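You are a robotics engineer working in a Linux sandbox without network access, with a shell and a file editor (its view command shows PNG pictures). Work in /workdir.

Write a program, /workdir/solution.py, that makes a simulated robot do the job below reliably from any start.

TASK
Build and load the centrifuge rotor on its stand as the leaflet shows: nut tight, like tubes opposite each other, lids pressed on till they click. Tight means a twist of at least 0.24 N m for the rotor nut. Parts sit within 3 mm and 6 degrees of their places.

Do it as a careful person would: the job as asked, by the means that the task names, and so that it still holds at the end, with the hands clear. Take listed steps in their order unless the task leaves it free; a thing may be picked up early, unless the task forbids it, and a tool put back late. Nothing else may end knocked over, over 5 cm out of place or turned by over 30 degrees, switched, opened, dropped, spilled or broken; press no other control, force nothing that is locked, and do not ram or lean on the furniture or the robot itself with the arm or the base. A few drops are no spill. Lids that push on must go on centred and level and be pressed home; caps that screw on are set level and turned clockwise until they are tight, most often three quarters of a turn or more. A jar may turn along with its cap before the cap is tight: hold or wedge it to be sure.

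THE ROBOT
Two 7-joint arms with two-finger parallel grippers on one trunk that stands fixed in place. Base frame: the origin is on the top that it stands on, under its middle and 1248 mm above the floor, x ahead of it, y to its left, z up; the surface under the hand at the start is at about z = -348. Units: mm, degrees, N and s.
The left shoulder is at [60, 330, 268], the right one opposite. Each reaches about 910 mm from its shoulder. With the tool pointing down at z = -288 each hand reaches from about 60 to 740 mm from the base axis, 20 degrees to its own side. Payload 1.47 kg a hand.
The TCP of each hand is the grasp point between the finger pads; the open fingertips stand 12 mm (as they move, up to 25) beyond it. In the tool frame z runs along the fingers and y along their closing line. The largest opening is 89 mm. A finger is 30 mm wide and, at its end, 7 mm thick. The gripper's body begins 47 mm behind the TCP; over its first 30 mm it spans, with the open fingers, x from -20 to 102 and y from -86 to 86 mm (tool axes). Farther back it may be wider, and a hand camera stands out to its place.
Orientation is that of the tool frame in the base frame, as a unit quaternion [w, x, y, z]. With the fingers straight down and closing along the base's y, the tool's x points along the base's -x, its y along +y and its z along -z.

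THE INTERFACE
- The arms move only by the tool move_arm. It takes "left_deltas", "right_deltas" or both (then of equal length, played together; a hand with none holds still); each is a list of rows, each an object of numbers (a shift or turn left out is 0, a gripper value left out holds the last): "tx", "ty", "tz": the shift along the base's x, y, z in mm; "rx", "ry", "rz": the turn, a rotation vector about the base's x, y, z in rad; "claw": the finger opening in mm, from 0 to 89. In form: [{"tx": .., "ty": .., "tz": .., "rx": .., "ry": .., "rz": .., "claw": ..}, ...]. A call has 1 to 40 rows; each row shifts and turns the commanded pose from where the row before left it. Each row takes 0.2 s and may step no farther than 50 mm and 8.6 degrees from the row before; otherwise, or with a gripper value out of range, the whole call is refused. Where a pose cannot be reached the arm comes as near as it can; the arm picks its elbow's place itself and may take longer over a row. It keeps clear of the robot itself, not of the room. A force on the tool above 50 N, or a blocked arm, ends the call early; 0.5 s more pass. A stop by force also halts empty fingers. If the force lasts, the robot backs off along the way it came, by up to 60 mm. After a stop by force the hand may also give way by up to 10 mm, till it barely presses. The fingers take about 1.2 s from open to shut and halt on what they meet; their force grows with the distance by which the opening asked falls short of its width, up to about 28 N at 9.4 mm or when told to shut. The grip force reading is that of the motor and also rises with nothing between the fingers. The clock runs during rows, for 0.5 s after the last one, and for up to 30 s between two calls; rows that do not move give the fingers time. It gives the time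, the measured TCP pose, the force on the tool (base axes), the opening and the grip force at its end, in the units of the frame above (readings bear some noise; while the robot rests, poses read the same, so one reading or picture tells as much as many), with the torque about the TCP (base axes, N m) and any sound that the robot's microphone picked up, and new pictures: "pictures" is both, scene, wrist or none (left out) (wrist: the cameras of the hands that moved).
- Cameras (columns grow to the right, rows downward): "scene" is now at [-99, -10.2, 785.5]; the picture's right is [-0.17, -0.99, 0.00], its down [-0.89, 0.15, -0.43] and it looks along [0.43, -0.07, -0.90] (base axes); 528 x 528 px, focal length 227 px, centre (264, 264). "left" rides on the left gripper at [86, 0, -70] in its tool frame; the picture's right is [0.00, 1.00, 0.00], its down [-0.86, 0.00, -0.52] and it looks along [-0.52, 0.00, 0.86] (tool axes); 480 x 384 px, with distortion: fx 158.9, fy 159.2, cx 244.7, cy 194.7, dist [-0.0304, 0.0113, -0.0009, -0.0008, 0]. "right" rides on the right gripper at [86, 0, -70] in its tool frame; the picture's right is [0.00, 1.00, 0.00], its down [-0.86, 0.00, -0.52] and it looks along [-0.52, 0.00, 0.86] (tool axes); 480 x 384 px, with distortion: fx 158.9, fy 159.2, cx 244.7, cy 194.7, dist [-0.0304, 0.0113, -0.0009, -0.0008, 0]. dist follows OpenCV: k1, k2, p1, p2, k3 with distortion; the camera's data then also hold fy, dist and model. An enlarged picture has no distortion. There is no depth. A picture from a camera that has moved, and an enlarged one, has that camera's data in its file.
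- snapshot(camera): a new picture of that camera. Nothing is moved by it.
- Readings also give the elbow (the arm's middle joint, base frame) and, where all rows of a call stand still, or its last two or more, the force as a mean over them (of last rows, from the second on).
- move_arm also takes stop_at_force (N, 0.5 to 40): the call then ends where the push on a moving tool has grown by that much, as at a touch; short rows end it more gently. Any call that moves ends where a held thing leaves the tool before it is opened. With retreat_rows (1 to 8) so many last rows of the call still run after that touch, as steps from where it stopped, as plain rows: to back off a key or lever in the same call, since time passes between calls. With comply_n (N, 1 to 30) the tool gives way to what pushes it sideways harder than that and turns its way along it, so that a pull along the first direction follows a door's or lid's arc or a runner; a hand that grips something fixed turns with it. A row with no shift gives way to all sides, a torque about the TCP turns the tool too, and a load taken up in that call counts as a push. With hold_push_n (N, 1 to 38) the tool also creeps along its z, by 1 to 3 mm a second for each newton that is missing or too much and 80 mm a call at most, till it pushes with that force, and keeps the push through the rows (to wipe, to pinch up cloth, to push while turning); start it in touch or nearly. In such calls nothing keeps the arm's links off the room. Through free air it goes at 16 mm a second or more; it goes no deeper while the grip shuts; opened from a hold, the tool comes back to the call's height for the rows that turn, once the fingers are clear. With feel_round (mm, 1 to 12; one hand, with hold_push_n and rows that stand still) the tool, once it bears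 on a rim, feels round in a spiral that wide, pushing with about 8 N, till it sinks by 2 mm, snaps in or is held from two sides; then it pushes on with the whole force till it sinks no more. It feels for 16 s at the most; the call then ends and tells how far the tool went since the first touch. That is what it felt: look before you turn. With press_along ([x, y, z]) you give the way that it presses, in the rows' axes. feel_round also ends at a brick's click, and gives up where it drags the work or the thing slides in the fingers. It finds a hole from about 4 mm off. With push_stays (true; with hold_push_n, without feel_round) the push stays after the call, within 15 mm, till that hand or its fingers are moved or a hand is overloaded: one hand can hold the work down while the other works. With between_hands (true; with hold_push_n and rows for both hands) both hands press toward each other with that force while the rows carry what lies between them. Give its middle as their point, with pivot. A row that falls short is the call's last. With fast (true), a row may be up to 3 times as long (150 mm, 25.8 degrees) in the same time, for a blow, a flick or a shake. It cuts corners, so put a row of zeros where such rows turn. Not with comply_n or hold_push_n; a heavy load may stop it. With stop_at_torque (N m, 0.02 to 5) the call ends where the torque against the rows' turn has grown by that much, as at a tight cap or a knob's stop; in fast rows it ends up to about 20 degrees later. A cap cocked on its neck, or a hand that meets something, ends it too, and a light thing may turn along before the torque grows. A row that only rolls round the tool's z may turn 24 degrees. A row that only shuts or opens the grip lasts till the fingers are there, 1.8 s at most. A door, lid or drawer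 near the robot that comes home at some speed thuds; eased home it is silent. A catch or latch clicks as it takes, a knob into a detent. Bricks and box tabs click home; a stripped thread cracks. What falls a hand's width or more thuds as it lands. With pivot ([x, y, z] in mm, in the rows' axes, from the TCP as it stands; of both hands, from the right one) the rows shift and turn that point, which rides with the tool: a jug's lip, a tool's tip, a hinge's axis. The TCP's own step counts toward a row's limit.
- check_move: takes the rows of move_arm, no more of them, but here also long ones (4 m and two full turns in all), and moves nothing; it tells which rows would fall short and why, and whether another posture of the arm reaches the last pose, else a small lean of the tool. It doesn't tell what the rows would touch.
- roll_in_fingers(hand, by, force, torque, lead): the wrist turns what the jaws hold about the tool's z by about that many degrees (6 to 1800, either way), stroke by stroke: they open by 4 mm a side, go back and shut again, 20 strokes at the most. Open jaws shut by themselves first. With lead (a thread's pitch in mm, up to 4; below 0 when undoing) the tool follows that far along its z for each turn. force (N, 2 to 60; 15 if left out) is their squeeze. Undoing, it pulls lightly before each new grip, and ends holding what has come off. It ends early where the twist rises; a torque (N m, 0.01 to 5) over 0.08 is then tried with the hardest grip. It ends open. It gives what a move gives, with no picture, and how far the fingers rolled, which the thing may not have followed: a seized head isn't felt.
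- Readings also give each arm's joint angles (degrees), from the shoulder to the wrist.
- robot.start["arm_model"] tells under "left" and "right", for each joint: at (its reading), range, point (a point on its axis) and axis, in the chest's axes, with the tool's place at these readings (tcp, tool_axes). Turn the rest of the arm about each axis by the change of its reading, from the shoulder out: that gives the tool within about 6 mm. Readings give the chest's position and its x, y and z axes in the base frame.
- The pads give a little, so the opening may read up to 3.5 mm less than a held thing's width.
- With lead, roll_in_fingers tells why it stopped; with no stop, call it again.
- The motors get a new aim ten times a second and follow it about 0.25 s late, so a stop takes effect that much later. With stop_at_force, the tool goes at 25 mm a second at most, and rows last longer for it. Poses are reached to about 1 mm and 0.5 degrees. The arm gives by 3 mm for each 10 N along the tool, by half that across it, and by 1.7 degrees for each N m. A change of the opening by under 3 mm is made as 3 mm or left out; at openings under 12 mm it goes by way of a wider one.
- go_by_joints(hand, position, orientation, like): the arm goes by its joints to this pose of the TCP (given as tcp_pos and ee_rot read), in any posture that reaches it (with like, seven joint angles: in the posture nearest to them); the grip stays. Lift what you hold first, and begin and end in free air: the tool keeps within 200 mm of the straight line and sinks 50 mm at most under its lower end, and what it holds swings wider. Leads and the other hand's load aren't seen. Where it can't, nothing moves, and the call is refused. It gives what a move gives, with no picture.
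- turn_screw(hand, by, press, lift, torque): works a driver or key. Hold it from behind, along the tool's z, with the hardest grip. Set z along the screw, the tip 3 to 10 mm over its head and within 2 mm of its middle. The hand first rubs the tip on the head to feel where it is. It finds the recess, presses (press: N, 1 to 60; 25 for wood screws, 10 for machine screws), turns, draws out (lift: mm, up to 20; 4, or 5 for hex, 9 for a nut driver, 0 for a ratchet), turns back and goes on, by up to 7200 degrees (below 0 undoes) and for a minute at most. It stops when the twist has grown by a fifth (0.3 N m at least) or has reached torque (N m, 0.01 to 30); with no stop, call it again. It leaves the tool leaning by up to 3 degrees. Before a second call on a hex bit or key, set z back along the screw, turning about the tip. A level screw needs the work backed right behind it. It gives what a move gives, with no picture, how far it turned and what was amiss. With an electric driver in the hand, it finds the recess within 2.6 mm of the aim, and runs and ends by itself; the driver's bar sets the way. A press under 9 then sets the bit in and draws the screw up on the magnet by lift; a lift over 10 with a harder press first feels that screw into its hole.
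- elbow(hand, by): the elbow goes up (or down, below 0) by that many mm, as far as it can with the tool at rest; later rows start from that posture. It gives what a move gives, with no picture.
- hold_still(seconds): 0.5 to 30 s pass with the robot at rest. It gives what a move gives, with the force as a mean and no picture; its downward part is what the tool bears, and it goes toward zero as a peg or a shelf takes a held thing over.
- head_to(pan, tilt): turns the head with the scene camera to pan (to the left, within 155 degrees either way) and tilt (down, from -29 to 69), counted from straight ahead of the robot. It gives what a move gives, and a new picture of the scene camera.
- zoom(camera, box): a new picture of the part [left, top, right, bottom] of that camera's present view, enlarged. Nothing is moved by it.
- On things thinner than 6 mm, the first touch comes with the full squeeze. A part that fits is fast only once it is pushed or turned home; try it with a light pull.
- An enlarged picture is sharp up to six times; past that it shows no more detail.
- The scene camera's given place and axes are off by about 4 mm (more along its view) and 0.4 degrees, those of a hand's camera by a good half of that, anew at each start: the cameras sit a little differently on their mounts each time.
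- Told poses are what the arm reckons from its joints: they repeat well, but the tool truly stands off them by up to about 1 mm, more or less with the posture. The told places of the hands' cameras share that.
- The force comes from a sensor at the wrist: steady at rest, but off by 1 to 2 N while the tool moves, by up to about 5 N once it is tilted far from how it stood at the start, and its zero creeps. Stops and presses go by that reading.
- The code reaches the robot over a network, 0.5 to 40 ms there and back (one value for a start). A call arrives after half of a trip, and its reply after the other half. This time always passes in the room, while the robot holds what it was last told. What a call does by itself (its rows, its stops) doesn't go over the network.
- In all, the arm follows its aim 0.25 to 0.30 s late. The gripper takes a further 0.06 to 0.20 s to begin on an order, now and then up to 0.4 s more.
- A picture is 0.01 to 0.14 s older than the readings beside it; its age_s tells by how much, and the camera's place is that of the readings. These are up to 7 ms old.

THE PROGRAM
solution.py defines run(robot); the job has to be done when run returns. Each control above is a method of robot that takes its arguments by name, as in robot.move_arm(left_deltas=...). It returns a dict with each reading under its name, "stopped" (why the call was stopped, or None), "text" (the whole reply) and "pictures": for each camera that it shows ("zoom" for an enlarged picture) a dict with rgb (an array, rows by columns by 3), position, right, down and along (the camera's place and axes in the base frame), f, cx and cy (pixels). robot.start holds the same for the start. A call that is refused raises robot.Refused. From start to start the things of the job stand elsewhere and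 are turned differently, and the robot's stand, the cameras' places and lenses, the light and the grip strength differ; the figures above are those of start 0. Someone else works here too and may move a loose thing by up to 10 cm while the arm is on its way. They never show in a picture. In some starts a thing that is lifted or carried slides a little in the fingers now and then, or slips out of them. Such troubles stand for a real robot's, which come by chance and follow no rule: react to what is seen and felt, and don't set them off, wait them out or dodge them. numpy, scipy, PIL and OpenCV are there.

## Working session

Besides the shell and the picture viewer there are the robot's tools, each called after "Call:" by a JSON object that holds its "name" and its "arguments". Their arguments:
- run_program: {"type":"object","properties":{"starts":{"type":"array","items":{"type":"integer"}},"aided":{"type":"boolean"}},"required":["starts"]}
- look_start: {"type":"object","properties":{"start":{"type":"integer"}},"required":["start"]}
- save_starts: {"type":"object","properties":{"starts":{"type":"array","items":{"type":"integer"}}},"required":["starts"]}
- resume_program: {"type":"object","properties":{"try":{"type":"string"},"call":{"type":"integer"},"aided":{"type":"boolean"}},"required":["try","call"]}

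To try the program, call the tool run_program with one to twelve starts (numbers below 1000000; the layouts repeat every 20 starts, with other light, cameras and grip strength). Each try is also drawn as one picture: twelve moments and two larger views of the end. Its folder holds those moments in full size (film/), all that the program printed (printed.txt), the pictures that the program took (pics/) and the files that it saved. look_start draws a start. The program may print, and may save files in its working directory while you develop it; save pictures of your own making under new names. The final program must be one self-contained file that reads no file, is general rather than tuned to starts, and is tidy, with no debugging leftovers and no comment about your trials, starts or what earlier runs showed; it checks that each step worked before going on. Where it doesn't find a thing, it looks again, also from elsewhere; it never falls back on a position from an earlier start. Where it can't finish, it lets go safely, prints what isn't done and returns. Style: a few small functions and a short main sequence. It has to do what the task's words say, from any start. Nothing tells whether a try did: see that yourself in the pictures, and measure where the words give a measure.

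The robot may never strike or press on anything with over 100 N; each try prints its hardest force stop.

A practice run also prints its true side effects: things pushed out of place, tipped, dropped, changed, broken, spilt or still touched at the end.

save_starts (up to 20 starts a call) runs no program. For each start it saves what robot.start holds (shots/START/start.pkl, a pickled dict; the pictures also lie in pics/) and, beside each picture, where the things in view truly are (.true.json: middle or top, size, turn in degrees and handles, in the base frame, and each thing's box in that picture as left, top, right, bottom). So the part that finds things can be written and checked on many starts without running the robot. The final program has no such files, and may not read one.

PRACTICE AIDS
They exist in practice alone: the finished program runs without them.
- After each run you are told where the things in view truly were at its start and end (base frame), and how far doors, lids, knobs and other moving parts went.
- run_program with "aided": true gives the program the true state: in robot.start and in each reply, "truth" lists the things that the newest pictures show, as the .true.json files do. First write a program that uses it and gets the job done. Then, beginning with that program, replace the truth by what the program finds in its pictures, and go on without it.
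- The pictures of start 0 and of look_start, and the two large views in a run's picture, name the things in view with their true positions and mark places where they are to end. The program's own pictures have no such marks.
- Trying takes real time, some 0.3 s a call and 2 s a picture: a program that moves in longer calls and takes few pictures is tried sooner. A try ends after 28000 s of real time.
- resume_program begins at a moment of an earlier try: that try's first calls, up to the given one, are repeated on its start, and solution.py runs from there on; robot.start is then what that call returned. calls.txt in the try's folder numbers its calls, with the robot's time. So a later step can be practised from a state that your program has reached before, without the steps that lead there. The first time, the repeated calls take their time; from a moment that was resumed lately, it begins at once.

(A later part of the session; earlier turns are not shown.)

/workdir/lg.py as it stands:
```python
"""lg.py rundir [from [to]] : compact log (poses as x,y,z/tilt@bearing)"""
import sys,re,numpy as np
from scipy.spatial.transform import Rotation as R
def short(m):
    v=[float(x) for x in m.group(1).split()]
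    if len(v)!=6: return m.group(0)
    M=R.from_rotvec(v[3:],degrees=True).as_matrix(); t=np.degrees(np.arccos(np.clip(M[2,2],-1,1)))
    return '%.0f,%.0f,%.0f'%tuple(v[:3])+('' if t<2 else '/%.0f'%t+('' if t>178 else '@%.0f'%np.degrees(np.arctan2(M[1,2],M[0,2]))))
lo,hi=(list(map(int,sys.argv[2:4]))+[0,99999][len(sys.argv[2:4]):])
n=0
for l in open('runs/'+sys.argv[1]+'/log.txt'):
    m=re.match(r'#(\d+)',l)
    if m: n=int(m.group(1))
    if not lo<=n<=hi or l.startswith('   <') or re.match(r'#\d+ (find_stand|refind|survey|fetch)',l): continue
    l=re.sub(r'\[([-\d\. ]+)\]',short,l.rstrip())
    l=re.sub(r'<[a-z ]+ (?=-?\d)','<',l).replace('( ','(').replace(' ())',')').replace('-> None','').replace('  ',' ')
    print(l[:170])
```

Call:
{"name": "run_program", "arguments": {"starts": [1,21,41,2,3,7,27,24,25,28], "aided": true}}

```text
start 1: the program ran to its end; ended at 1377 s after 887 calls; force stops 0; side effects: none; picture: runs/025_start1/film.png
truly, at the start (base frame, mm): rotor stand middle [186.0, -1.0, 64.0], turned -83.0 degrees; rotor yoke middle [257.0, 210.0, 14.0], turned -90.0 degrees; wide bore adapter middle [237.0, -336.0, 48.0], turned -176.0 degrees; wide culture tube middle [217.0, -488.0, 58.0], turned 121.0 degrees; rotor bucket middle [111.0, 225.0, 44.0], turned -119.0 degrees; slim bore adapter middle [122.0, -228.0, 48.0], turned 61.0 degrees; slim culture tube middle [274.0, -405.0, 65.0], turned -90.0 degrees; rotor bucket middle [370.0, 365.0, 44.0], turned 170.0 degrees; wide bore adapter middle [365.0, -329.0, 48.0], turned 27.0 degrees; wide culture tube middle [297.0, -492.0, 58.0], turned 29.0 degrees; rotor bucket middle [247.0, 407.0, 44.0], turned 5.0 degrees; slim bore adapter middle [457.0, -285.0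, 48.0], turned -53.0 degrees; slim culture tube middle [386.0, -405.0, 65.0], turned -90.0 degrees; rotor nut middle [349.0, 480.0, 10.0], turned -111.0 degrees; bucket lid middle [138.0, -149.0, 27.0], turned -75.0 degrees; bucket lid middle [208.0, -243.0, 27.0], turned 111.0 degrees
truly, at the end (base frame, mm): rotor stand middle [186.0, -1.0, 64.0], turned -83.0 degrees; rotor yoke middle [186.0, -1.0, 98.0], turned -83.0 degrees; rotor bucket middle [115.0, -9.0, 74.0], turned 7.0 degrees; wide bore adapter middle [257.0, 7.0, 82.0], turned -109.0 degrees; wide culture tube middle [257.0, 7.0, 96.0], turned -126.0 degrees; rotor bucket middle [257.0, 8.0, 74.0], turned -173.0 degrees; slim bore adapter middle [177.0, 70.0, 82.0], turned 98.0 degrees; slim culture tube middle [193.0, -73.0, 99.0], turned -38.0 degrees; rotor bucket middle [177.0, 70.0, 74.0], turned 97.0 degrees; wide bore adapter middle [115.0, -8.0, 82.0], turned 96.0 degrees; wide culture tube middle [115.0, -8.0, 97.0], turned 36.0 degrees; rotor bucket middle [194.0, -73.0, 74.0], turned -83.0 degrees; slim bore adapter middle [193.0, -73.0, 82.0], turned 30.0 degrees; rotor nut middle [186.0, -1.0, 122.0], turned 105.0 degrees; bucket lid middle [257.0, 8.0, 138.0], turned -8.0 degrees; bucket lid middle [115.0, -9.0, 139.0], turned 73.0 degrees
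calls 887 real 2012 cpu 145

start 21: the program crashed; ended at 2555 s after 1967 calls; force stops 0; side effects: none; picture: runs/025_start21/film.png
truly, at the start (base frame, mm): rotor stand middle [186.0, -1.0, 64.0], turned -83.0 degrees; rotor yoke middle [257.0, 210.0, 14.0], turned -90.0 degrees; wide bore adapter middle [237.0, -336.0, 48.0], turned -176.0 degrees; wide culture tube middle [217.0, -487.0, 58.0], turned 121.0 degrees; rotor bucket middle [111.0, 225.0, 44.0], turned -119.0 degrees; slim bore adapter middle [122.0, -228.0, 48.0], turned 61.0 degrees; slim culture tube middle [274.0, -405.0, 65.0], turned -90.0 degrees; rotor bucket middle [370.0, 366.0, 44.0], turned 170.0 degrees; wide bore adapter middle [366.0, -328.0, 48.0], turned 27.0 degrees; wide culture tube middle [297.0, -492.0, 58.0], turned 29.0 degrees; rotor bucket middle [247.0, 407.0, 44.0], turned 5.0 degrees; slim bore adapter middle [457.0, -285.0, 48.0], turned -53.0 degrees; slim culture tube middle [386.0, -405.0, 65.0], turned -90.0 degrees; rotor nut middle [348.0, 480.0, 10.0], turned -111.0 degrees; bucket lid middle [138.0, -148.0, 27.0], turned -75.0 degrees; bucket lid middle [208.0, -243.0, 27.0], turned 111.0 degrees
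truly, at the end (base frame, mm): rotor stand middle [185.0, -1.0, 64.0], turned -83.0 degrees; rotor yoke middle [186.0, -1.0, 98.0], turned -83.0 degrees; rotor bucket middle [114.0, -9.0, 74.0], turned 7.0 degrees; wide bore adapter middle [237.0, -336.0, 48.0], turned -176.0 degrees; wide culture tube middle [217.0, -487.0, 58.0], turned 121.0 degrees; rotor bucket middle [194.0, -72.0, 74.0], turned -83.0 degrees; slim bore adapter middle [122.0, -228.0, 48.0], turned 61.0 degrees; slim culture tube middle [274.0, -405.0, 65.0], turned -90.0 degrees; rotor bucket middle [178.0, 70.0, 74.0], turned 97.0 degrees; wide bore adapter middle [366.0, -328.0, 48.0], turned 27.0 degrees; wide culture tube middle [297.0, -492.0, 58.0], turned 29.0 degrees; rotor bucket middle [431.0, 383.0, 24.0], turned 89.0 degrees; slim bore adapter middle [457.0, -285.0, 48.0], turned -53.0 degrees; slim culture tube middle [386.0, -405.0, 65.0], turned -90.0 degrees; rotor nut middle [185.0, -1.0, 122.0], turned 110.0 degrees; bucket lid middle [138.0, -148.0, 27.0], turned -75.0 degrees
CRASH RuntimeError('dev cap')
calls 1601 real 3302 cpu 438

start 41: the program ran to its end; ended at 1331 s after 893 calls; force stops 0; side effects: none; picture: runs/025_start41/film.png
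truly, at the start (base frame, mm): rotor stand middle [186.0, -1.0, 64.0], turned -83.0 degrees; rotor yoke middle [257.0, 210.0, 14.0], turned -90.0 degrees; wide bore adapter middle [237.0, -336.0, 48.0], turned -176.0 degrees; wide culture tube middle [217.0, -488.0, 58.0], turned 121.0 degrees; rotor bucket middle [111.0, 225.0, 44.0], turned -119.0 degrees; slim bore adapter middle [122.0, -228.0, 48.0], turned 61.0 degrees; slim culture tube middle [274.0, -405.0, 65.0], turned -90.0 degrees; rotor bucket middle [370.0, 365.0, 44.0], turned 170.0 degrees; wide bore adapter middle [365.0, -329.0, 48.0], turned 27.0 degrees; wide culture tube middle [297.0, -492.0, 58.0], turned 29.0 degrees; rotor bucket middle [247.0, 407.0, 44.0], turned 5.0 degrees; slim bore adapter middle [457.0, -285.0, 48.0], turned -53.0 degrees; slim culture tube middle [386.0, -405.0, 65.0], turned -90.0 degrees; rotor nut middle [349.0, 480.0, 10.0], turned -111.0 degrees; bucket lid middle [138.0, -149.0, 27.0], turned -75.0 degrees; bucket lid middle [208.0, -243.0, 27.0], turned 111.0 degrees
truly, at the end (base frame, mm): rotor stand middle [186.0, -1.0, 64.0], turned -83.0 degrees; rotor yoke middle [186.0, -1.0, 98.0], turned -84.0 degrees; rotor bucket middle [115.0, -10.0, 74.0], turned 6.0 degrees; wide bore adapter middle [258.0, 5.0, 82.0], turned -114.0 degrees; wide culture tube middle [258.0, 5.0, 96.0], turned -142.0 degrees; rotor bucket middle [258.0, 6.0, 74.0], turned -173.0 degrees; slim bore adapter middle [178.0, 70.0, 82.0], turned 86.0 degrees; rotor bucket middle [179.0, 71.0, 74.0], turned -84.0 degrees; wide bore adapter middle [115.0, -10.0, 82.0], turned 35.0 degrees; wide culture tube middle [116.0, -10.0, 97.0], turned 80.0 degrees; rotor bucket middle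 [194.0, -72.0, 74.0], turned -83.0 degrees; slim bore adapter middle [195.0, -72.0, 82.0], turned 43.0 degrees; slim culture tube middle [178.0, 70.0, 98.0], turned 66.0 degrees; rotor nut middle [186.0, -1.0, 122.0], turned 111.0 degrees; bucket lid middle [258.0, 6.0, 138.0], turned -8.0 degrees; bucket lid middle [115.0, -10.0, 139.0], turned 73.0 degrees
calls 893 real 2020 cpu 117

start 2: the program ran to its end; ended at 1181 s after 771 calls; force stops 0; side effects: none; picture: runs/025_start2/film.png
truly, at the start (base frame, mm): rotor stand middle [412.0, -74.0, -284.0], turned -1.0 degrees; rotor yoke middle [471.0, -303.0, -334.0], turned 99.0 degrees; rotor bucket middle [340.0, -499.0, -304.0], turned 87.0 degrees; wide bore adapter middle [440.0, 75.0, -300.0], turned 160.0 degrees; rotor bucket middle [641.0, -429.0, -304.0], turned 61.0 degrees; slim bore adapter middle [364.0, 238.0, -300.0], turned 91.0 degrees; slim culture tube middle [364.0, 344.0, -283.0], turned 84.0 degrees; rotor bucket middle [456.0, -498.0, -304.0], turned -67.0 degrees; wide bore adapter middle [281.0, 244.0, -300.0], turned 32.0 degrees; wide culture tube middle [364.0, 432.0, -290.0], turned -96.0 degrees; slim bore adapter middle [485.0, 171.0, -300.0], turned -66.0 degrees; slim culture tube middle [253.0, 356.0, -283.0], turned 84.0 degrees; bucket lid middle [521.0, 81.0, -321.0], turned -34.0 degrees; bucket lid middle [585.0, 398.0, -321.0], turned 170.0 degrees; bucket lid middle [637.0, 166.0, -321.0], turned -40.0 degrees; bucket lid middle [354.0, 112.0, -321.0], turned 95.0 degrees
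truly, at the end (base frame, mm): rotor stand middle [412.0, -74.0, -284.0], turned -1.0 degrees; rotor yoke middle [412.0, -74.0, -250.0], turned 89.0 degrees; rotor bucket middle [412.0, -146.0, -274.0], turned 89.0 degrees; wide bore adapter middle [341.0, -73.0, -266.0], turned 142.0 degrees; wide culture tube middle [485.0, -78.0, -252.0], turned 178.0 degrees; rotor bucket middle [414.0, -2.0, -274.0], turned 89.0 degrees; slim bore adapter middle [415.0, -2.0, -266.0], turned 106.0 degrees; slim culture tube middle [414.0, -2.0, -249.0], turned 36.0 degrees; rotor bucket middle [341.0, -74.0, -274.0], turned -1.0 degrees; wide bore adapter middle [485.0, -77.0, -266.0], turned 61.0 degrees; wide culture tube middle [341.0, -72.0, -251.0], turned -172.0 degrees; rotor bucket middle [484.0, -77.0, -274.0], turned 179.0 degrees; slim bore adapter middle [412.0, -146.0, -266.0], turned -107.0 degrees; slim culture tube middle [412.0, -146.0, -249.0], turned -65.0 degrees; rotor nut middle [412.0, -74.0, -226.0], turned -43.0 degrees; bucket lid middle [414.0, -2.0, -209.0], turned -24.0 degrees
calls 770 real 1802 cpu 96

start 3: the program ran to its end; ended at 1193 s after 796 calls; force stops 0; side effects: none; picture: runs/025_start3/film.png
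truly, at the start (base frame, mm): rotor stand middle [393.0, -50.0, -284.0], turned 90.0 degrees; rotor yoke middle [526.0, -256.0, -334.0], turned -12.0 degrees; rotor bucket middle [382.0, -408.0, -304.0], turned -178.0 degrees; wide bore adapter middle [590.0, 341.0, -300.0], turned 99.0 degrees; wide culture tube middle [290.0, 282.0, -290.0], turned 145.0 degrees; slim culture tube middle [376.0, 355.0, -283.0], turned 90.0 degrees; rotor bucket middle [461.0, -549.0, -304.0], turned 111.0 degrees; wide bore adapter middle [295.0, 199.0, -300.0], turned 71.0 degrees; wide culture tube middle [405.0, 77.0, -290.0], turned 59.0 degrees; rotor bucket middle [245.0, -410.0, -304.0], turned 80.0 degrees; slim bore adapter middle [574.0, 430.0, -300.0], turned 65.0 degrees; slim culture tube middle [264.0, 355.0, -283.0], turned 90.0 degrees; rotor nut middle [632.0, -400.0, -338.0], turned -53.0 degrees; bucket lid middle [570.0, 86.0, -321.0], turned -93.0 degrees; bucket lid middle [386.0, 174.0, -321.0], turned -43.0 degrees; bucket lid middle [585.0, 226.0, -321.0], turned -74.0 degrees
truly, at the end (base frame, mm): rotor stand middle [477.0, -17.0, -284.0], turned 92.0 degrees; rotor yoke middle [477.0, -17.0, -250.0], turned 3.0 degrees; rotor bucket middle [405.0, -22.0, -274.0], turned -177.0 degrees; wide bore adapter middle [481.0, -89.0, -266.0], turned 27.0 degrees; wide culture tube middle [475.0, 54.0, -252.0], turned 176.0 degrees; rotor bucket middle [475.0, 54.0, -274.0], turned -87.0 degrees; slim culture tube middle [406.0, -22.0, -250.0], turned 32.0 degrees; rotor bucket middle [549.0, -16.0, -274.0], turned 3.0 degrees; wide bore adapter middle [475.0, 54.0, -266.0], turned 103.0 degrees; wide culture tube middle [481.0, -88.0, -251.0], turned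 46.0 degrees; rotor bucket middle [482.0, -89.0, -274.0], turned 93.0 degrees; slim bore adapter middle [406.0, -22.0, -266.0], turned 7.0 degrees; rotor nut middle [477.0, -17.0, -226.0], turned 1.0 degrees; bucket lid middle [482.0, -89.0, -209.0], turned -151.0 degrees; bucket lid middle [405.0, -22.0, -209.0], turned -56.0 degrees; bucket lid middle [549.0, -16.0, -209.0], turned -102.0 degrees
calls 796 real 1783 cpu 97

start 7: the program ran to its end; ended at 520 s after 290 calls; force stops 0; side effects: none; picture: runs/025_start7/film.png
truly, at the start (base frame, mm): rotor stand middle [486.0, -35.0, -284.0], turned -92.0 degrees; rotor yoke middle [392.0, -280.0, -334.0], turned 90.0 degrees; rotor bucket middle [634.0, -292.0, -304.0], turned 58.0 degrees; wide bore adapter middle [354.0, 288.0, -300.0], turned -107.0 degrees; wide culture tube middle [419.0, 446.0, -290.0], turned 50.0 degrees; rotor bucket middle [547.0, -447.0, -304.0], turned -127.0 degrees; slim bore adapter middle [533.0, 308.0, -300.0], turned -126.0 degrees; slim culture tube middle [369.0, 396.0, -283.0], turned 99.0 degrees; rotor bucket middle [369.0, -430.0, -304.0], turned 45.0 degrees; wide bore adapter middle [342.0, 199.0, -300.0], turned 0.0 degrees; wide culture tube middle [617.0, 118.0, -290.0], turned -121.0 degrees; rotor bucket middle [269.0, -516.0, -304.0], turned -170.0 degrees; slim bore adapter middle [267.0, 298.0, -300.0], turned 54.0 degrees; slim culture tube middle [258.0, 378.0, -283.0], turned 99.0 degrees; rotor nut middle [556.0, -307.0, -338.0], turned 10.0 degrees; bucket lid middle [328.0, -90.0, -321.0], turned -62.0 degrees
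truly, at the end (base frame, mm): rotor stand middle [486.0, -35.0, -284.0], turned -92.0 degrees; rotor yoke middle [487.0, -35.0, -250.0], turned 88.0 degrees; rotor bucket middle [634.0, -292.0, -304.0], turned 58.0 degrees; wide bore adapter middle [354.0, 288.0, -300.0], turned -107.0 degrees; wide culture tube middle [419.0, 446.0, -290.0], turned 50.0 degrees; rotor bucket middle [547.0, -447.0, -304.0], turned -127.0 degrees; slim bore adapter middle [533.0, 308.0, -300.0], turned -126.0 degrees; slim culture tube middle [369.0, 396.0, -283.0], turned 99.0 degrees; rotor bucket middle [369.0, -430.0, -304.0], turned 45.0 degrees; wide bore adapter middle [342.0, 199.0, -300.0], turned 0.0 degrees; wide culture tube middle [617.0, 118.0, -290.0], turned -121.0 degrees; rotor bucket middle [269.0, -516.0, -304.0], turned -170.0 degrees; slim bore adapter middle [267.0, 298.0, -300.0], turned 54.0 degrees; slim culture tube middle [258.0, 378.0, -283.0], turned 99.0 degrees; rotor nut middle [486.0, -35.0, -226.0], turned -153.0 degrees; bucket lid middle [328.0, -90.0, -321.0], turned -62.0 degrees
Not finished: the bucket is turned. Still to be put on the rotor: bucket, bucket, bucket, bucket, slim adapter, slim adapter, wide adapter, wide adapter, slim tube, slim tube, wide tube, wide tube, lid, lid, lid, lid.
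calls 290 real 751 cpu 51

start 27: the program ran to its end; ended at 511 s after 289 calls; force stops 0; side effects: none; picture: runs/025_start27/film.png
truly, at the start (base frame, mm): rotor stand middle [486.0, -35.0, -284.0], turned -92.0 degrees; rotor yoke middle [392.0, -280.0, -334.0], turned 90.0 degrees; rotor bucket middle [634.0, -292.0, -304.0], turned 58.0 degrees; wide bore adapter middle [354.0, 288.0, -300.0], turned -107.0 degrees; wide culture tube middle [419.0, 446.0, -290.0], turned 50.0 degrees; rotor bucket middle [547.0, -447.0, -304.0], turned -127.0 degrees; slim bore adapter middle [533.0, 308.0, -300.0], turned -126.0 degrees; slim culture tube middle [369.0, 396.0, -283.0], turned 99.0 degrees; rotor bucket middle [369.0, -430.0, -304.0], turned 45.0 degrees; wide bore adapter middle [342.0, 199.0, -300.0], turned 0.0 degrees; wide culture tube middle [617.0, 118.0, -290.0], turned -121.0 degrees; rotor bucket middle [269.0, -516.0, -304.0], turned -170.0 degrees; slim bore adapter middle [267.0, 298.0, -300.0], turned 54.0 degrees; slim culture tube middle [258.0, 378.0, -283.0], turned 99.0 degrees; rotor nut middle [556.0, -307.0, -338.0], turned 10.0 degrees; bucket lid middle [328.0, -90.0, -321.0], turned -62.0 degrees
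truly, at the end (base frame, mm): rotor stand middle [486.0, -35.0, -284.0], turned -92.0 degrees; rotor yoke middle [487.0, -35.0, -250.0], turned 88.0 degrees; rotor bucket middle [634.0, -292.0, -304.0], turned 58.0 degrees; wide bore adapter middle [354.0, 288.0, -300.0], turned -107.0 degrees; wide culture tube middle [419.0, 446.0, -290.0], turned 50.0 degrees; rotor bucket middle [547.0, -447.0, -304.0], turned -127.0 degrees; slim bore adapter middle [533.0, 308.0, -300.0], turned -126.0 degrees; slim culture tube middle [369.0, 396.0, -283.0], turned 99.0 degrees; rotor bucket middle [369.0, -430.0, -304.0], turned 45.0 degrees; wide bore adapter middle [342.0, 199.0, -300.0], turned 0.0 degrees; wide culture tube middle [617.0, 118.0, -290.0], turned -121.0 degrees; rotor bucket middle [269.0, -516.0, -304.0], turned -170.0 degrees; slim bore adapter middle [267.0, 298.0, -300.0], turned 54.0 degrees; slim culture tube middle [258.0, 378.0, -283.0], turned 99.0 degrees; rotor nut middle [486.0, -35.0, -226.0], turned 99.0 degrees; bucket lid middle [328.0, -90.0, -321.0], turned -62.0 degrees
Not finished: the bucket is turned. Still to be put on the rotor: bucket, bucket, bucket, bucket, slim adapter, slim adapter, wide adapter, wide adapter, slim tube, slim tube, wide tube, wide tube, lid, lid, lid, lid.
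calls 289 real 739 cpu 51

start 24: the program ran to its end; ended at 1132 s after 741 calls; force stops 0; side effects: none; picture: runs/025_start24/film.png
truly, at the start (base frame, mm): rotor stand middle [381.0, 48.0, -284.0], turned 89.0 degrees; rotor yoke middle [388.0, -161.0, -334.0], turned 90.0 degrees; rotor bucket middle [558.0, -171.0, -304.0], turned -95.0 degrees; wide bore adapter middle [418.0, 542.0, -300.0], turned -20.0 degrees; wide culture tube middle [532.0, 285.0, -290.0], turned 177.0 degrees; rotor bucket middle [569.0, -361.0, -304.0], turned 177.0 degrees; slim bore adapter middle [530.0, 435.0, -300.0], turned 8.0 degrees; slim culture tube middle [376.0, 452.0, -283.0], turned 96.0 degrees; rotor bucket middle [213.0, -455.0, -304.0], turned 89.0 degrees; wide bore adapter middle [436.0, 209.0, -300.0], turned -3.0 degrees; wide culture tube middle [329.0, 343.0, -290.0], turned 121.0 degrees; rotor bucket middle [334.0, -416.0, -304.0], turned -170.0 degrees; slim bore adapter middle [201.0, 542.0, -300.0], turned 23.0 degrees; slim culture tube middle [264.0, 439.0, -283.0], turned 96.0 degrees; rotor nut middle [354.0, -289.0, -338.0], turned 130.0 degrees; bucket lid middle [322.0, 212.0, -321.0], turned -53.0 degrees
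truly, at the end (base frame, mm): rotor stand middle [381.0, 48.0, -284.0], turned 89.0 degrees; rotor yoke middle [381.0, 49.0, -250.0], turned 179.0 degrees; rotor bucket middle [309.0, 50.0, -274.0], turned -2.0 degrees; wide bore adapter middle [385.0, 120.0, -266.0], turned -79.0 degrees; wide culture tube middle [380.0, -23.0, -252.0], turned 131.0 degrees; rotor bucket middle [380.0, -24.0, -274.0], turned -91.0 degrees; slim bore adapter middle [309.0, 49.0, -266.0], turned -38.0 degrees; slim culture tube middle [309.0, 50.0, -250.0], turned 35.0 degrees; rotor bucket middle [384.0, 120.0, -274.0], turned -91.0 degrees; wide bore adapter middle [380.0, -23.0, -266.0], turned -33.0 degrees; wide culture tube middle [384.0, 120.0, -252.0], turned 89.0 degrees; rotor bucket middle [453.0, 45.0, -274.0], turned -1.0 degrees; slim bore adapter middle [453.0, 46.0, -266.0], turned -83.0 degrees; slim culture tube middle [452.0, 46.0, -249.0], turned -28.0 degrees; rotor nut middle [381.0, 48.0, -226.0], turned 158.0 degrees; bucket lid middle [309.0, 50.0, -210.0], turned -85.0 degrees
calls 741 real 1650 cpu 97

start 25: the program ran to its end; ended at 1211 s after 781 calls; force stops 0; side effects: none; picture: runs/025_start25/film.png
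truly, at the start (base frame, mm): rotor stand middle [384.0, 34.0, -284.0], turned 90.0 degrees; rotor yoke middle [385.0, -160.0, -334.0], turned 86.0 degrees; rotor bucket middle [447.0, -427.0, -304.0], turned -41.0 degrees; wide bore adapter middle [485.0, 541.0, -300.0], turned 176.0 degrees; wide culture tube middle [294.0, 524.0, -290.0], turned -24.0 degrees; rotor bucket middle [211.0, -230.0, -304.0], turned 3.0 degrees; slim bore adapter middle [585.0, 428.0, -300.0], turned 129.0 degrees; slim culture tube middle [376.0, 455.0, -283.0], turned 90.0 degrees; rotor bucket middle [272.0, -445.0, -304.0], turned -18.0 degrees; wide bore adapter middle [356.0, 237.0, -300.0], turned -84.0 degrees; wide culture tube middle [566.0, 538.0, -290.0], turned -126.0 degrees; rotor bucket middle [319.0, -329.0, -304.0], turned -95.0 degrees; slim bore adapter middle [485.0, 365.0, -300.0], turned -5.0 degrees; slim culture tube middle [264.0, 455.0, -283.0], turned 90.0 degrees; rotor nut middle [529.0, -185.0, -338.0], turned -112.0 degrees; bucket lid middle [600.0, -79.0, -321.0], turned -86.0 degrees
truly, at the end (base frame, mm): rotor stand middle [384.0, 34.0, -284.0], turned 90.0 degrees; rotor yoke middle [384.0, 34.0, -250.0], turned 91.0 degrees; rotor bucket middle [386.0, -38.0, -274.0], turned 91.0 degrees; wide bore adapter middle [457.0, 35.0, -266.0], turned 102.0 degrees; wide culture tube middle [456.0, 35.0, -251.0], turned -99.0 degrees; rotor bucket middle [456.0, 35.0, -274.0], turned 1.0 degrees; slim bore adapter middle [386.0, -38.0, -266.0], turned 70.0 degrees; slim culture tube middle [385.0, 106.0, -250.0], turned 30.0 degrees; rotor bucket middle [313.0, 32.0, -274.0], turned -179.0 degrees; wide bore adapter middle [314.0, 32.0, -266.0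], turned -115.0 degrees; wide culture tube middle [314.0, 31.0, -252.0], turned 160.0 degrees; rotor bucket middle [385.0, 106.0, -274.0], turned -89.0 degrees; slim bore adapter middle [385.0, 105.0, -266.0], turned -47.0 degrees; slim culture tube middle [386.0, -38.0, -250.0], turned -43.0 degrees; rotor nut middle [384.0, 34.0, -226.0], turned -100.0 degrees; bucket lid middle [313.0, 32.0, -210.0], turned -41.0 degrees
calls 779 real 1790 cpu 124

start 28: the program ran to its end; ended at 1381 s after 878 calls; force stops 0; side effects: none; picture: runs/025_start28/film.png
truly, at the start (base frame, mm): rotor stand middle [467.0, 49.0, -284.0], turned -3.0 degrees; rotor yoke middle [392.0, -148.0, -334.0], turned 90.0 degrees; rotor bucket middle [505.0, -293.0, -304.0], turned 88.0 degrees; wide bore adapter middle [424.0, 378.0, -300.0], turned -179.0 degrees; wide culture tube middle [417.0, 320.0, -290.0], turned -99.0 degrees; rotor bucket middle [259.0, -444.0, -304.0], turned -125.0 degrees; slim bore adapter middle [515.0, 278.0, -300.0], turned 86.0 degrees; slim culture tube middle [371.0, 464.0, -283.0], turned 89.0 degrees; rotor bucket middle [415.0, -328.0, -304.0], turned -27.0 degrees; wide bore adapter middle [356.0, 542.0, -300.0], turned -140.0 degrees; wide culture tube middle [231.0, 335.0, -290.0], turned -99.0 degrees; rotor bucket middle [315.0, -330.0, -304.0], turned 171.0 degrees; slim bore adapter middle [336.0, 217.0, -300.0], turned 166.0 degrees; slim culture tube middle [259.0, 466.0, -283.0], turned 89.0 degrees; rotor nut middle [202.0, -275.0, -338.0], turned -149.0 degrees; bucket lid middle [421.0, 233.0, -321.0], turned -3.0 degrees
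truly, at the end (base frame, mm): rotor stand middle [467.0, 49.0, -284.0], turned -3.0 degrees; rotor yoke middle [466.0, 49.0, -250.0], turned 87.0 degrees; rotor bucket middle [539.0, 45.0, -274.0], turned 177.0 degrees; wide bore adapter middle [539.0, 46.0, -266.0], turned 101.0 degrees; wide culture tube middle [394.0, 56.0, -251.0], turned -148.0 degrees; rotor bucket middle [395.0, 55.0, -274.0], turned -3.0 degrees; slim bore adapter middle [463.0, -23.0, -266.0], turned 54.0 degrees; slim culture tube middle [471.0, 121.0, -250.0], turned 26.0 degrees; rotor bucket middle [472.0, 121.0, -274.0], turned 87.0 degrees; wide bore adapter middle [394.0, 55.0, -266.0], turned 128.0 degrees; wide culture tube middle [539.0, 46.0, -252.0], turned -42.0 degrees; rotor bucket middle [463.0, -23.0, -274.0], turned -93.0 degrees; slim bore adapter middle [472.0, 121.0, -266.0], turned 178.0 degrees; slim culture tube middle [463.0, -22.0, -249.0], turned -49.0 degrees; rotor nut middle [467.0, 49.0, -226.0], turned -100.0 degrees; bucket lid middle [463.0, -23.0, -209.0], turned -36.0 degrees
calls 877 real 2080 cpu 169
```

```bash
cd /workdir; for s in 1 41 2 3 24 25 28; do echo "--- $s"; grep '!!' runs/025_start$s/log.txt | cut -c1-100; done; python3 lg.py 025_start7 166 | cut -c1-140 | head -40; python3 lg.py 025_start27 166 | cut -c1-140 | grep -v measure | head -30
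```

```text
--- 1
--- 41
#309 !! the bucket doesn't go in
--- 2
--- 3
#48 !! the left hand camera doesn't see the stand well
--- 24
--- 25
#224 !! the bucket is not where it was
--- 28
#238 !! the bucket slipped out of the fingers
#167 measure (right [yoke] (4 4 6)) -> <486,-36,-265 r0.59> nominal 486,-36,-264
#181 approach (right <557,-308,-348 r0.84> 0,0,32/140@45) -> <556,-308,-348 r0.39>
#195 look_at_held (right) <20,1,26/140@180 r0.76>
#199 put_down (right 130,-450,-348) 
#212 suspects ( nut) -> (<121,-448,-328/180 r0.79> <135,-451,-348 r0.79> <120,-449,-331/90@-10 r0.58>)
#218 !! the right arm finds no way to [ 20. -447. -166.]
#218 examine (<121,-448,-328/180 r0.79>) (<130,-450,-348 r0.76>)
#233 approach (right <130,-450,-348 r0.76> 0,0,32/140@-165) -> <130,-450,-348 r0.32>
#246 look_at_held (right) <21,-0,24/140@-180 r0.83>
#247 measure (right [stand] (5 5 0.70)) -> <486,-36,-348 r0.74> nominal 486,-36,-348
#251 lower_into_seat (right [nut] 486,-36,-236) -> short -0.3
#255 measure (right [nut] (4 4 13.50)) -> <486,-36,-229 r0.80> nominal 486,-36,-236
#264 reach_for ([nut]) -> right
#265  roll_in_fingers: fingers rolled: 1080.0 | strokes: 7
#266  roll_in_fingers: fingers rolled: 940.0 | strokes: 6
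#267  roll_in_fingers: fingers rolled: 134.0 | strokes: 3 | stopped: the twist at the wrist rose to the torque asked for
#269 tighten ([nut]) 
#271 measure (right [nut] (4 4 6)) -> <486,-36,-236 r0.74> nominal 486,-36,-236
#284 !! the bucket is turned
Not finished: the bucket is turned. Still to be put on the rotor: bucket, bucket, bucket, bucket, slim adapter, slim adapter, wide adapter, 
#180 approach (right <557,-304,-348 r0.79> 0,0,32/140@45) -> <557,-306,-348 r0.40>
#194 look_at_held (right) <22,-2,24/140@180 r0.75>
#198 put_down (right 121,-450,-348) 
#211 suspects ( nut) -> (<126,-450,-348 r0.77> <112,-448,-328/180 r0.77> <109,-447,-331/90@-10 r0.56>)
#217 !! the right arm finds no way to [ 25. -452. -166.]
#217 examine (<126,-450,-348 r0.77>) (<121,-450,-348 r0.74>)
#232 approach (right <121,-450,-348 r0.74> 0,0,32/140@-180) -> <121,-450,-348 r0.33>
#245 look_at_held (right) <20,-2,26/140@-180 r0.77>
#250 lower_into_seat (right [nut] 487,-33,-236) -> short -0.1
#263 reach_for ([nut]) -> right
#264  roll_in_fingers: fingers rolled: 1080.0 | strokes: 7
#265  roll_in_fingers: fingers rolled: 910.0 | strokes: 6
#266  roll_in_fingers: fingers rolled: 134.0 | strokes: 3 | stopped: the twist at the wrist rose to the torque asked for
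#268 tighten ([nut]) 
#283 !! the bucket is turned
Not finished: the bucket is turned. Still to be put on the rotor: bucket, bucket, bucket, bucket, slim adapter, slim adapter, wide adapter, 
```

```bash
cd /workdir && python3 lg.py 025_start21 280 900 | cut -c1-165 | grep -v 'suspects ( bucket) -> ()' | head -70
```

```text
#289 approach (left <371,366,0 r0.76> 0,0,97/180) -> <370,366,0 r0.69>
#298 look_at_held (left) <-1,-0,97/180 r0.76>
#299 measure (left [yoke] (5 5 0.70)) -> <187,-2,84 r0.66> nominal 187,-2,85
#304  move_arm: the left tool went since the first touch: [-0.6, 2.5, -3.8] | stopped in row 10 (left hand): it sank and bears again, or is held from two sides; the 
#304 lower_into_seat (left [bucket] 179,69,30) -> short 4.3
#311 look_at_held (left) <-0,1,99/179 r0.64>
#312 measure (left [yoke] (5 5 0.70)) -> <187,-2,84 r0.66> nominal 187,-2,85
#317 lower_into_seat (left [bucket] 179,69,30) -> short 4.6
#324 look_at_held (left) <-2,-1,99/179 r0.65>
#325 measure (left [yoke] (5 5 0.70)) -> <186,-1,84 r0.65> nominal 187,-2,85
#330 lower_into_seat (left [bucket] 178,70,30) -> short 0.6
#334 measure (left [bucket] (4 4 6)) -> <178,70,31 r0.72> nominal 178,70,30
== step 3 bucket at call 334
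#348 approach (left <248,408,-0 r0.75> 0,0,99/170@-120) -> <247,407,1 r0.69>
#351  go_by_joints: heard: thud | stopped (left hand): the held thing left the tool; the commanded pose is now the measured one
#351 !! the bucket slipped out of the fingers
#357 suspects ( bucket) -> (<374,567,24/90@-140 r0.46> <77,243,88/180 r0.41> <572,335,88/180 r0.34> <115,282,-0 r0.28>)
#372 examine (<374,567,24/90@-140 r0.46>) (<300,499,23/90@42 r0.80>)
#382 !! the bucket is not where it was
#386 refused go_by_joints it found no way there; nothing moved
#386 refused go_by_joints it found no way there; nothing moved
#387 refused go_by_joints it found no way there; nothing moved
#388 refused go_by_joints it found no way there; nothing moved
#388 refused go_by_joints it found no way there; nothing moved
#389 refused go_by_joints it found no way there; nothing moved
#393 suspects ( bucket) -> (<214,428,-0 r0.67> <229,411,88/180 r0.27> <52,408,24/90@-30 r0.21> <476,422,24/90@-90 r0.20>)
#408 examine (<214,428,-0 r0.67>) (<214,428,-1 r0.78>)
#421 approach (left <214,428,-1 r0.78> 0,0,99/170@75) -> <213,429,0 r0.70>
#425  go_by_joints: heard: thud | stopped (left hand): the held thing left the tool; the commanded pose is now the measured one
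#425 !! the bucket slipped out of the fingers
#431 suspects ( bucket) -> (<104,423,24/90@50 r0.32> <555,338,88/180 r0.30> <80,239,88/180 r0.28> <116,282,-0 r0.25>)
#445 examine (<104,423,24/90@50 r0.32>) (<167,495,25/91@-125 r0.44>)
#451 refused go_by_joints it found no way there; nothing moved
#452 refused go_by_joints it found no way there; nothing moved
#452 refused go_by_joints it found no way there; nothing moved
#453 refused go_by_joints it found no way there; nothing moved
#454 refused go_by_joints it found no way there; nothing moved
#454 refused go_by_joints it found no way there; nothing moved
#454 refused go_by_joints it found no way there; nothing moved
#455 refused go_by_joints it found no way there; nothing moved
#456 refused go_by_joints it found no way there; nothing moved
#456 refused go_by_joints it found no way there; nothing moved
#457 refused go_by_joints it found no way there; nothing moved
#464 approach (left <112,225,-1 r0.79> 0,0,101/160@90) -> <111,225,-0 r0.66>
#474 look_at_held (left) <34,0,94/160@-180 r0.81>
#475 measure (left [yoke] (5 5 0.70)) -> <186,-1,84 r0.63> nominal 187,-2,85
#479 lower_into_seat (left [bucket] 194,-72,30) -> short 0.4
#483 measure (left [bucket] (4 4 6)) -> <194,-72,30 r0.66> nominal 194,-72,30
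== step 4 bucket at call 483
#498 approach (left <300,499,23/90@42 r0.80> -9,-5,37/115@28) -> <300,500,24/90@42 r0.75>
#509 look_at_held (left) <-29,-0,25/115@-0 r0.71>
#513 put_down (left 336,364,-0 ) 
#528 approach (left <336,364,-0 r1.00> 0,0,99/170@-135) -> <336,364,0 r0.66>
#531  go_by_joints: heard: thud
#532  go_by_joints: stopped (left hand): the held thing left the tool; the commanded pose is now the measured one
#532 !! the bucket slipped out of the fingers
#544 approach (left <167,495,25/91@-125 r0.44> 9,-3,25/54@160) -> <166,495,25/90@-125 r0.44>
#554 look_at_held (left) <25,0,-7/54@180 r0.50>
#556 !! something is in the way of the bucket
#565 look_at_held (left) <25,-0,-7/55@180 r0.52>
#567 !! something is in the way of the bucket
#576 look_at_held (left) <25,0,-7/55@180 r0.53>
#580 put_down (left 166,495,25/90@-125) 
#594 approach (left <166,495,25/90@-125 r1.00> 10,-3,27/65@160) -> <168,492,25/90@-125 r0.42>
#604 look_at_held (left) <29,0,-1/66@-180 r0.60>
#608 put_down (left 336,408,24/90@-90 ) 
#631 !! something is in the way of the fingers at the bucket
#655 !! something is in the way of the fingers at the bucket
#679 !! something is in the way of the fingers at the bucket
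#704 approach (left <339,409,23/90@-90 r0.58> 10,-0,37/115@178) -> <339,408,24/90@-90 r0.73>
```

```bash
cd /workdir && python3 lg.py 025_start21 705 | cut -c1-150 | grep -v 'suspects\|refused' | head -60; python3 lg.py 025_start41 230 345 | cut -c1-165
```

```text
#716 look_at_held (left) <-31,-0,25/115@0 r0.69>
#720 put_down (left 336,364,-0 ) 
#742 approach (right <336,364,-0 r1.00> 0,0,99/170@-45) -> <337,363,-1 r0.58>
#754 look_at_held (right) <19,1,97/170@-179 r0.66>
#755 measure (right [yoke] (5 5 0.70)) -> <188,-1,83 r0.54> nominal 188,-1,84
#760 lower_into_seat (right [bucket] 117,-9,29) -> short 3.4
#769 look_at_held (right) <23,0,95/167@180 r0.59>
#770 measure (right [yoke] (5 5 0.70)) -> <187,-1,83 r0.55> nominal 188,-1,84
#775 lower_into_seat (right [bucket] 116,-9,29) -> short 5.3
#784 look_at_held (right) <26,-1,94/164@178 r0.58>
#785 measure (right [yoke] (5 5 0.70)) -> <187,-1,83 r0.56> nominal 188,-1,84
#790  move_arm: the right tool went since the first touch: [-1.0, -0.4, -5.5] | stopped in row 10 (right hand): it sank and bears again, or is held fr
#790 lower_into_seat (right [bucket] 116,-9,29) -> short -0.2
#794 measure (right [bucket] (4 4 6)) -> <115,-9,29 r0.65> nominal 116,-9,29
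== step 5 bucket at call 794
#794 !! the bucket is out of reach
#828 examine (<-116,-16,24/90@0 r0.26>) ()
#848 !! the right arm finds no way to [158.  9. 215.]
#862 examine (<56,10,-0 r0.23>) ()
#886 examine (<274,83,88/180 r0.53>) ()
#906 examine (<-138,-414,88/180 r0.39>) ()
#927 examine (<364,-385,24/90@-180 r0.36>) (<276,-406,5 r0.68>)
#941 examine (<355,-400,88/180 r0.26>) ()
#973 examine (<331,-68,88/180 r0.35>) ()
#1011 examine (<45,29,24/90@-180 r0.30>) ()
#1035 examine (<-69,13,24/90@10 r0.42>) (<39,26,17/87@-177 r0.27>)
#1035 !! the bucket is out of reach
#1057 examine (<-138,215,-0 r0.52>) ()
#1073 examine (<-138,240,88/180 r0.52>) ()
#1096 examine (<331,-69,88/180 r0.37>) ()
#1119  go_by_joints: stopped (left hand): the arm was blocked (arm near the robot's body); the commanded pose is now the measured one
#1119 !! the left arm was stopped on its way: stopped (left hand): the arm was blocked (arm near the robot's body); the commanded pose is now the meas
#1119 examine (<44,30,24/90@-180 r0.27>) (<49,25,25/91@179 r0.28>)
#1119 !! the bucket is out of reach
#1147 examine (<-77,-6,88/180 r0.44>) ()
#1172 examine (<-142,267,-0 r0.42>) ()
#1196 examine (<44,29,24/90@-180 r0.29>) ()
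#1225 examine (<-48,5,-0 r0.27>) (<-46,2,-2/3@-47 r0.38>)
#1273 !! the left arm finds no way to [-43. -2. 99.]
#1303 !! the right arm finds no way to [-43. -2. 99.]
#1304 !! the right arm finds no way to [-130. -850. 340.]
#1311 !! the right arm finds no way to [-43. -2. 99.]
#1360 !! the left arm finds no way to [-43. -2. 99.]
#1390 !! the right arm finds no way to [-43. -2. 99.]
#1439 !! the left arm finds no way to [-43. -2. 99.]
#1472 !! the right arm finds no way to [-43. -2. 99.]
#1520 !! the left arm finds no way to [-43. -2. 99.]
#1549 !! the right arm finds no way to [-43. -2. 99.]
Traceback (most recent call last):
 File "solution.py", line 790, in follow
  reply = self.robot.go_by_joints(hand=self.side, position=pose[:3, 3].tolist(),
 File "solution.py", line 1500, in call
  try: r=f(**k)
      ~^^^^^
Refused: it found no way there; nothing moved
#230 lower_into_seat (left [nut] 186,-1,112) -> short -0.4
#234 measure (left [nut] (4 4 13.50)) -> <186,-2,120 r0.69> nominal 186,-1,112
#242 reach_for ([nut]) -> left
#243  roll_in_fingers: fingers rolled: 1080.0 | strokes: 7
#244  roll_in_fingers: fingers rolled: 930.0 | strokes: 6
#245  roll_in_fingers: fingers rolled: 132.0 | strokes: 3 | stopped: the twist at the wrist rose to the torque asked for
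#247 tighten ([nut]) 
#249 measure (left [nut] (4 4 6)) -> <185,-2,113 r0.79> nominal 186,-2,112
== step 2 bucket at call 249
#264 approach (left <371,366,1 r0.68> 0,0,97/180) -> <370,365,-0 r0.55>
#275 look_at_held (left) <-1,-1,96/180 r0.63>
#276 measure (left [yoke] (5 5 0.70)) -> <187,-2,83 r0.52> nominal 186,-2,84
#281 lower_into_seat (left [bucket] 178,69,29) -> short 4.5
#288 look_at_held (left) <-1,-1,95/179 r0.62>
#289 measure (left [yoke] (5 5 0.70)) -> <187,-2,83 r0.51> nominal 186,-2,84
#294 lower_into_seat (left [bucket] 178,69,29) -> short 4.5
#303 look_at_held (left) <-2,-0,96/179 r0.58>
#304 measure (left [yoke] (5 5 0.70)) -> <186,-2,83 r0.52> nominal 186,-2,84
#309 lower_into_seat (left [bucket] 177,69,29) -> short 3.5
#309 !! the bucket doesn't go in
#316 look_at_held (left) <-2,-0,94/179 r0.59>
#320 put_down (left 265,157,0 ) 
#333 approach (left <265,157,0 r1.00> 0,0,97/180) -> <266,157,-1 r0.49>
#341 look_at_held (left) <-0,0,97/180 r0.58>
#342 measure (left [yoke] (5 5 0.70)) -> <186,-1,83 r0.53> nominal 186,-2,84
```

```bash
cd /workdir && export OMP_NUM_THREADS=1 OPENBLAS_NUM_THREADS=1; python3 show.py runs/025_start21 3 554 604 620-630 | head; awk '$1>=554 && $1<=557 || $1>=626 && $1<=632' runs/025_start21/state.txt | cut -c1-100
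```

```text
554 look_at_held tcp [335.7 383.1 170.4] yaw 89.8 rotor bucket [336.0, 364.0, 161.0] -1.0 90
604 look_at_held tcp [336.  380.8 172.1] yaw 90.6 rotor bucket [336.0, 365.0, 161.0] -8.0 89
627 approach tcp [335.2 369.3 180.6] yaw -89.7 rotor bucket [339.0, 365.0, 24.0] 0.0 90
629 approach tcp [336.5 369.   87.2] yaw -90.3 rotor bucket [339.0, 365.0, 24.0] 0.0 90
554 zoom look_at_held None None None None None None None None None
555 move_arm put_down 982.5 [335.7, 383.1, 170.4] 47.5 27.3 [0.1, 0.2, -1.3] [-129.1, -849.9, 340.0]
556 move_arm put_down 987.9 [335.6, 383.0, 61.5] 47.5 27.7 [-0.1, 0.5, -1.3] [-129.1, -849.9, 339.9]
557 go_by_joints put_down 989.8 [335.6, 382.8, 112.1] 47.5 27.0 [0.0, 0.1, -1.4] [-129.1, -849.9, 34
626 move_arm approach 1093.1 [-132.1, 850.1, 339.4] 62.0 0.1 [0.3, 0.3, -0.6] [335.2, 369.3, 180.6] 
627 zoom approach None None None None None None None None None
628 move_arm approach 1097.9 [-132.1, 850.2, 339.4] 62.0 0.1 [0.1, 0.5, -0.7] [336.5, 369.0, 87.2] 6
629 zoom approach None None None None None None None None None
630 move_arm approach 1099.9 [-132.1, 850.2, 339.4] 62.0 0.0 [-0.1, 0.6, -0.4] [338.4, 370.8, 75.0] 
631 move_arm approach 1101.7 [-132.1, 850.2, 339.4] 62.0 0.0 [0.0, 0.5, -0.6] [338.9, 371.5, 57.9] 6
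632 go_by_joints fetch 1104.7 [-132.1, 850.2, 339.4] 62.0 0.1 [0.3, 0.6, -0.6] [338.6, 371.0, 109.1]
```

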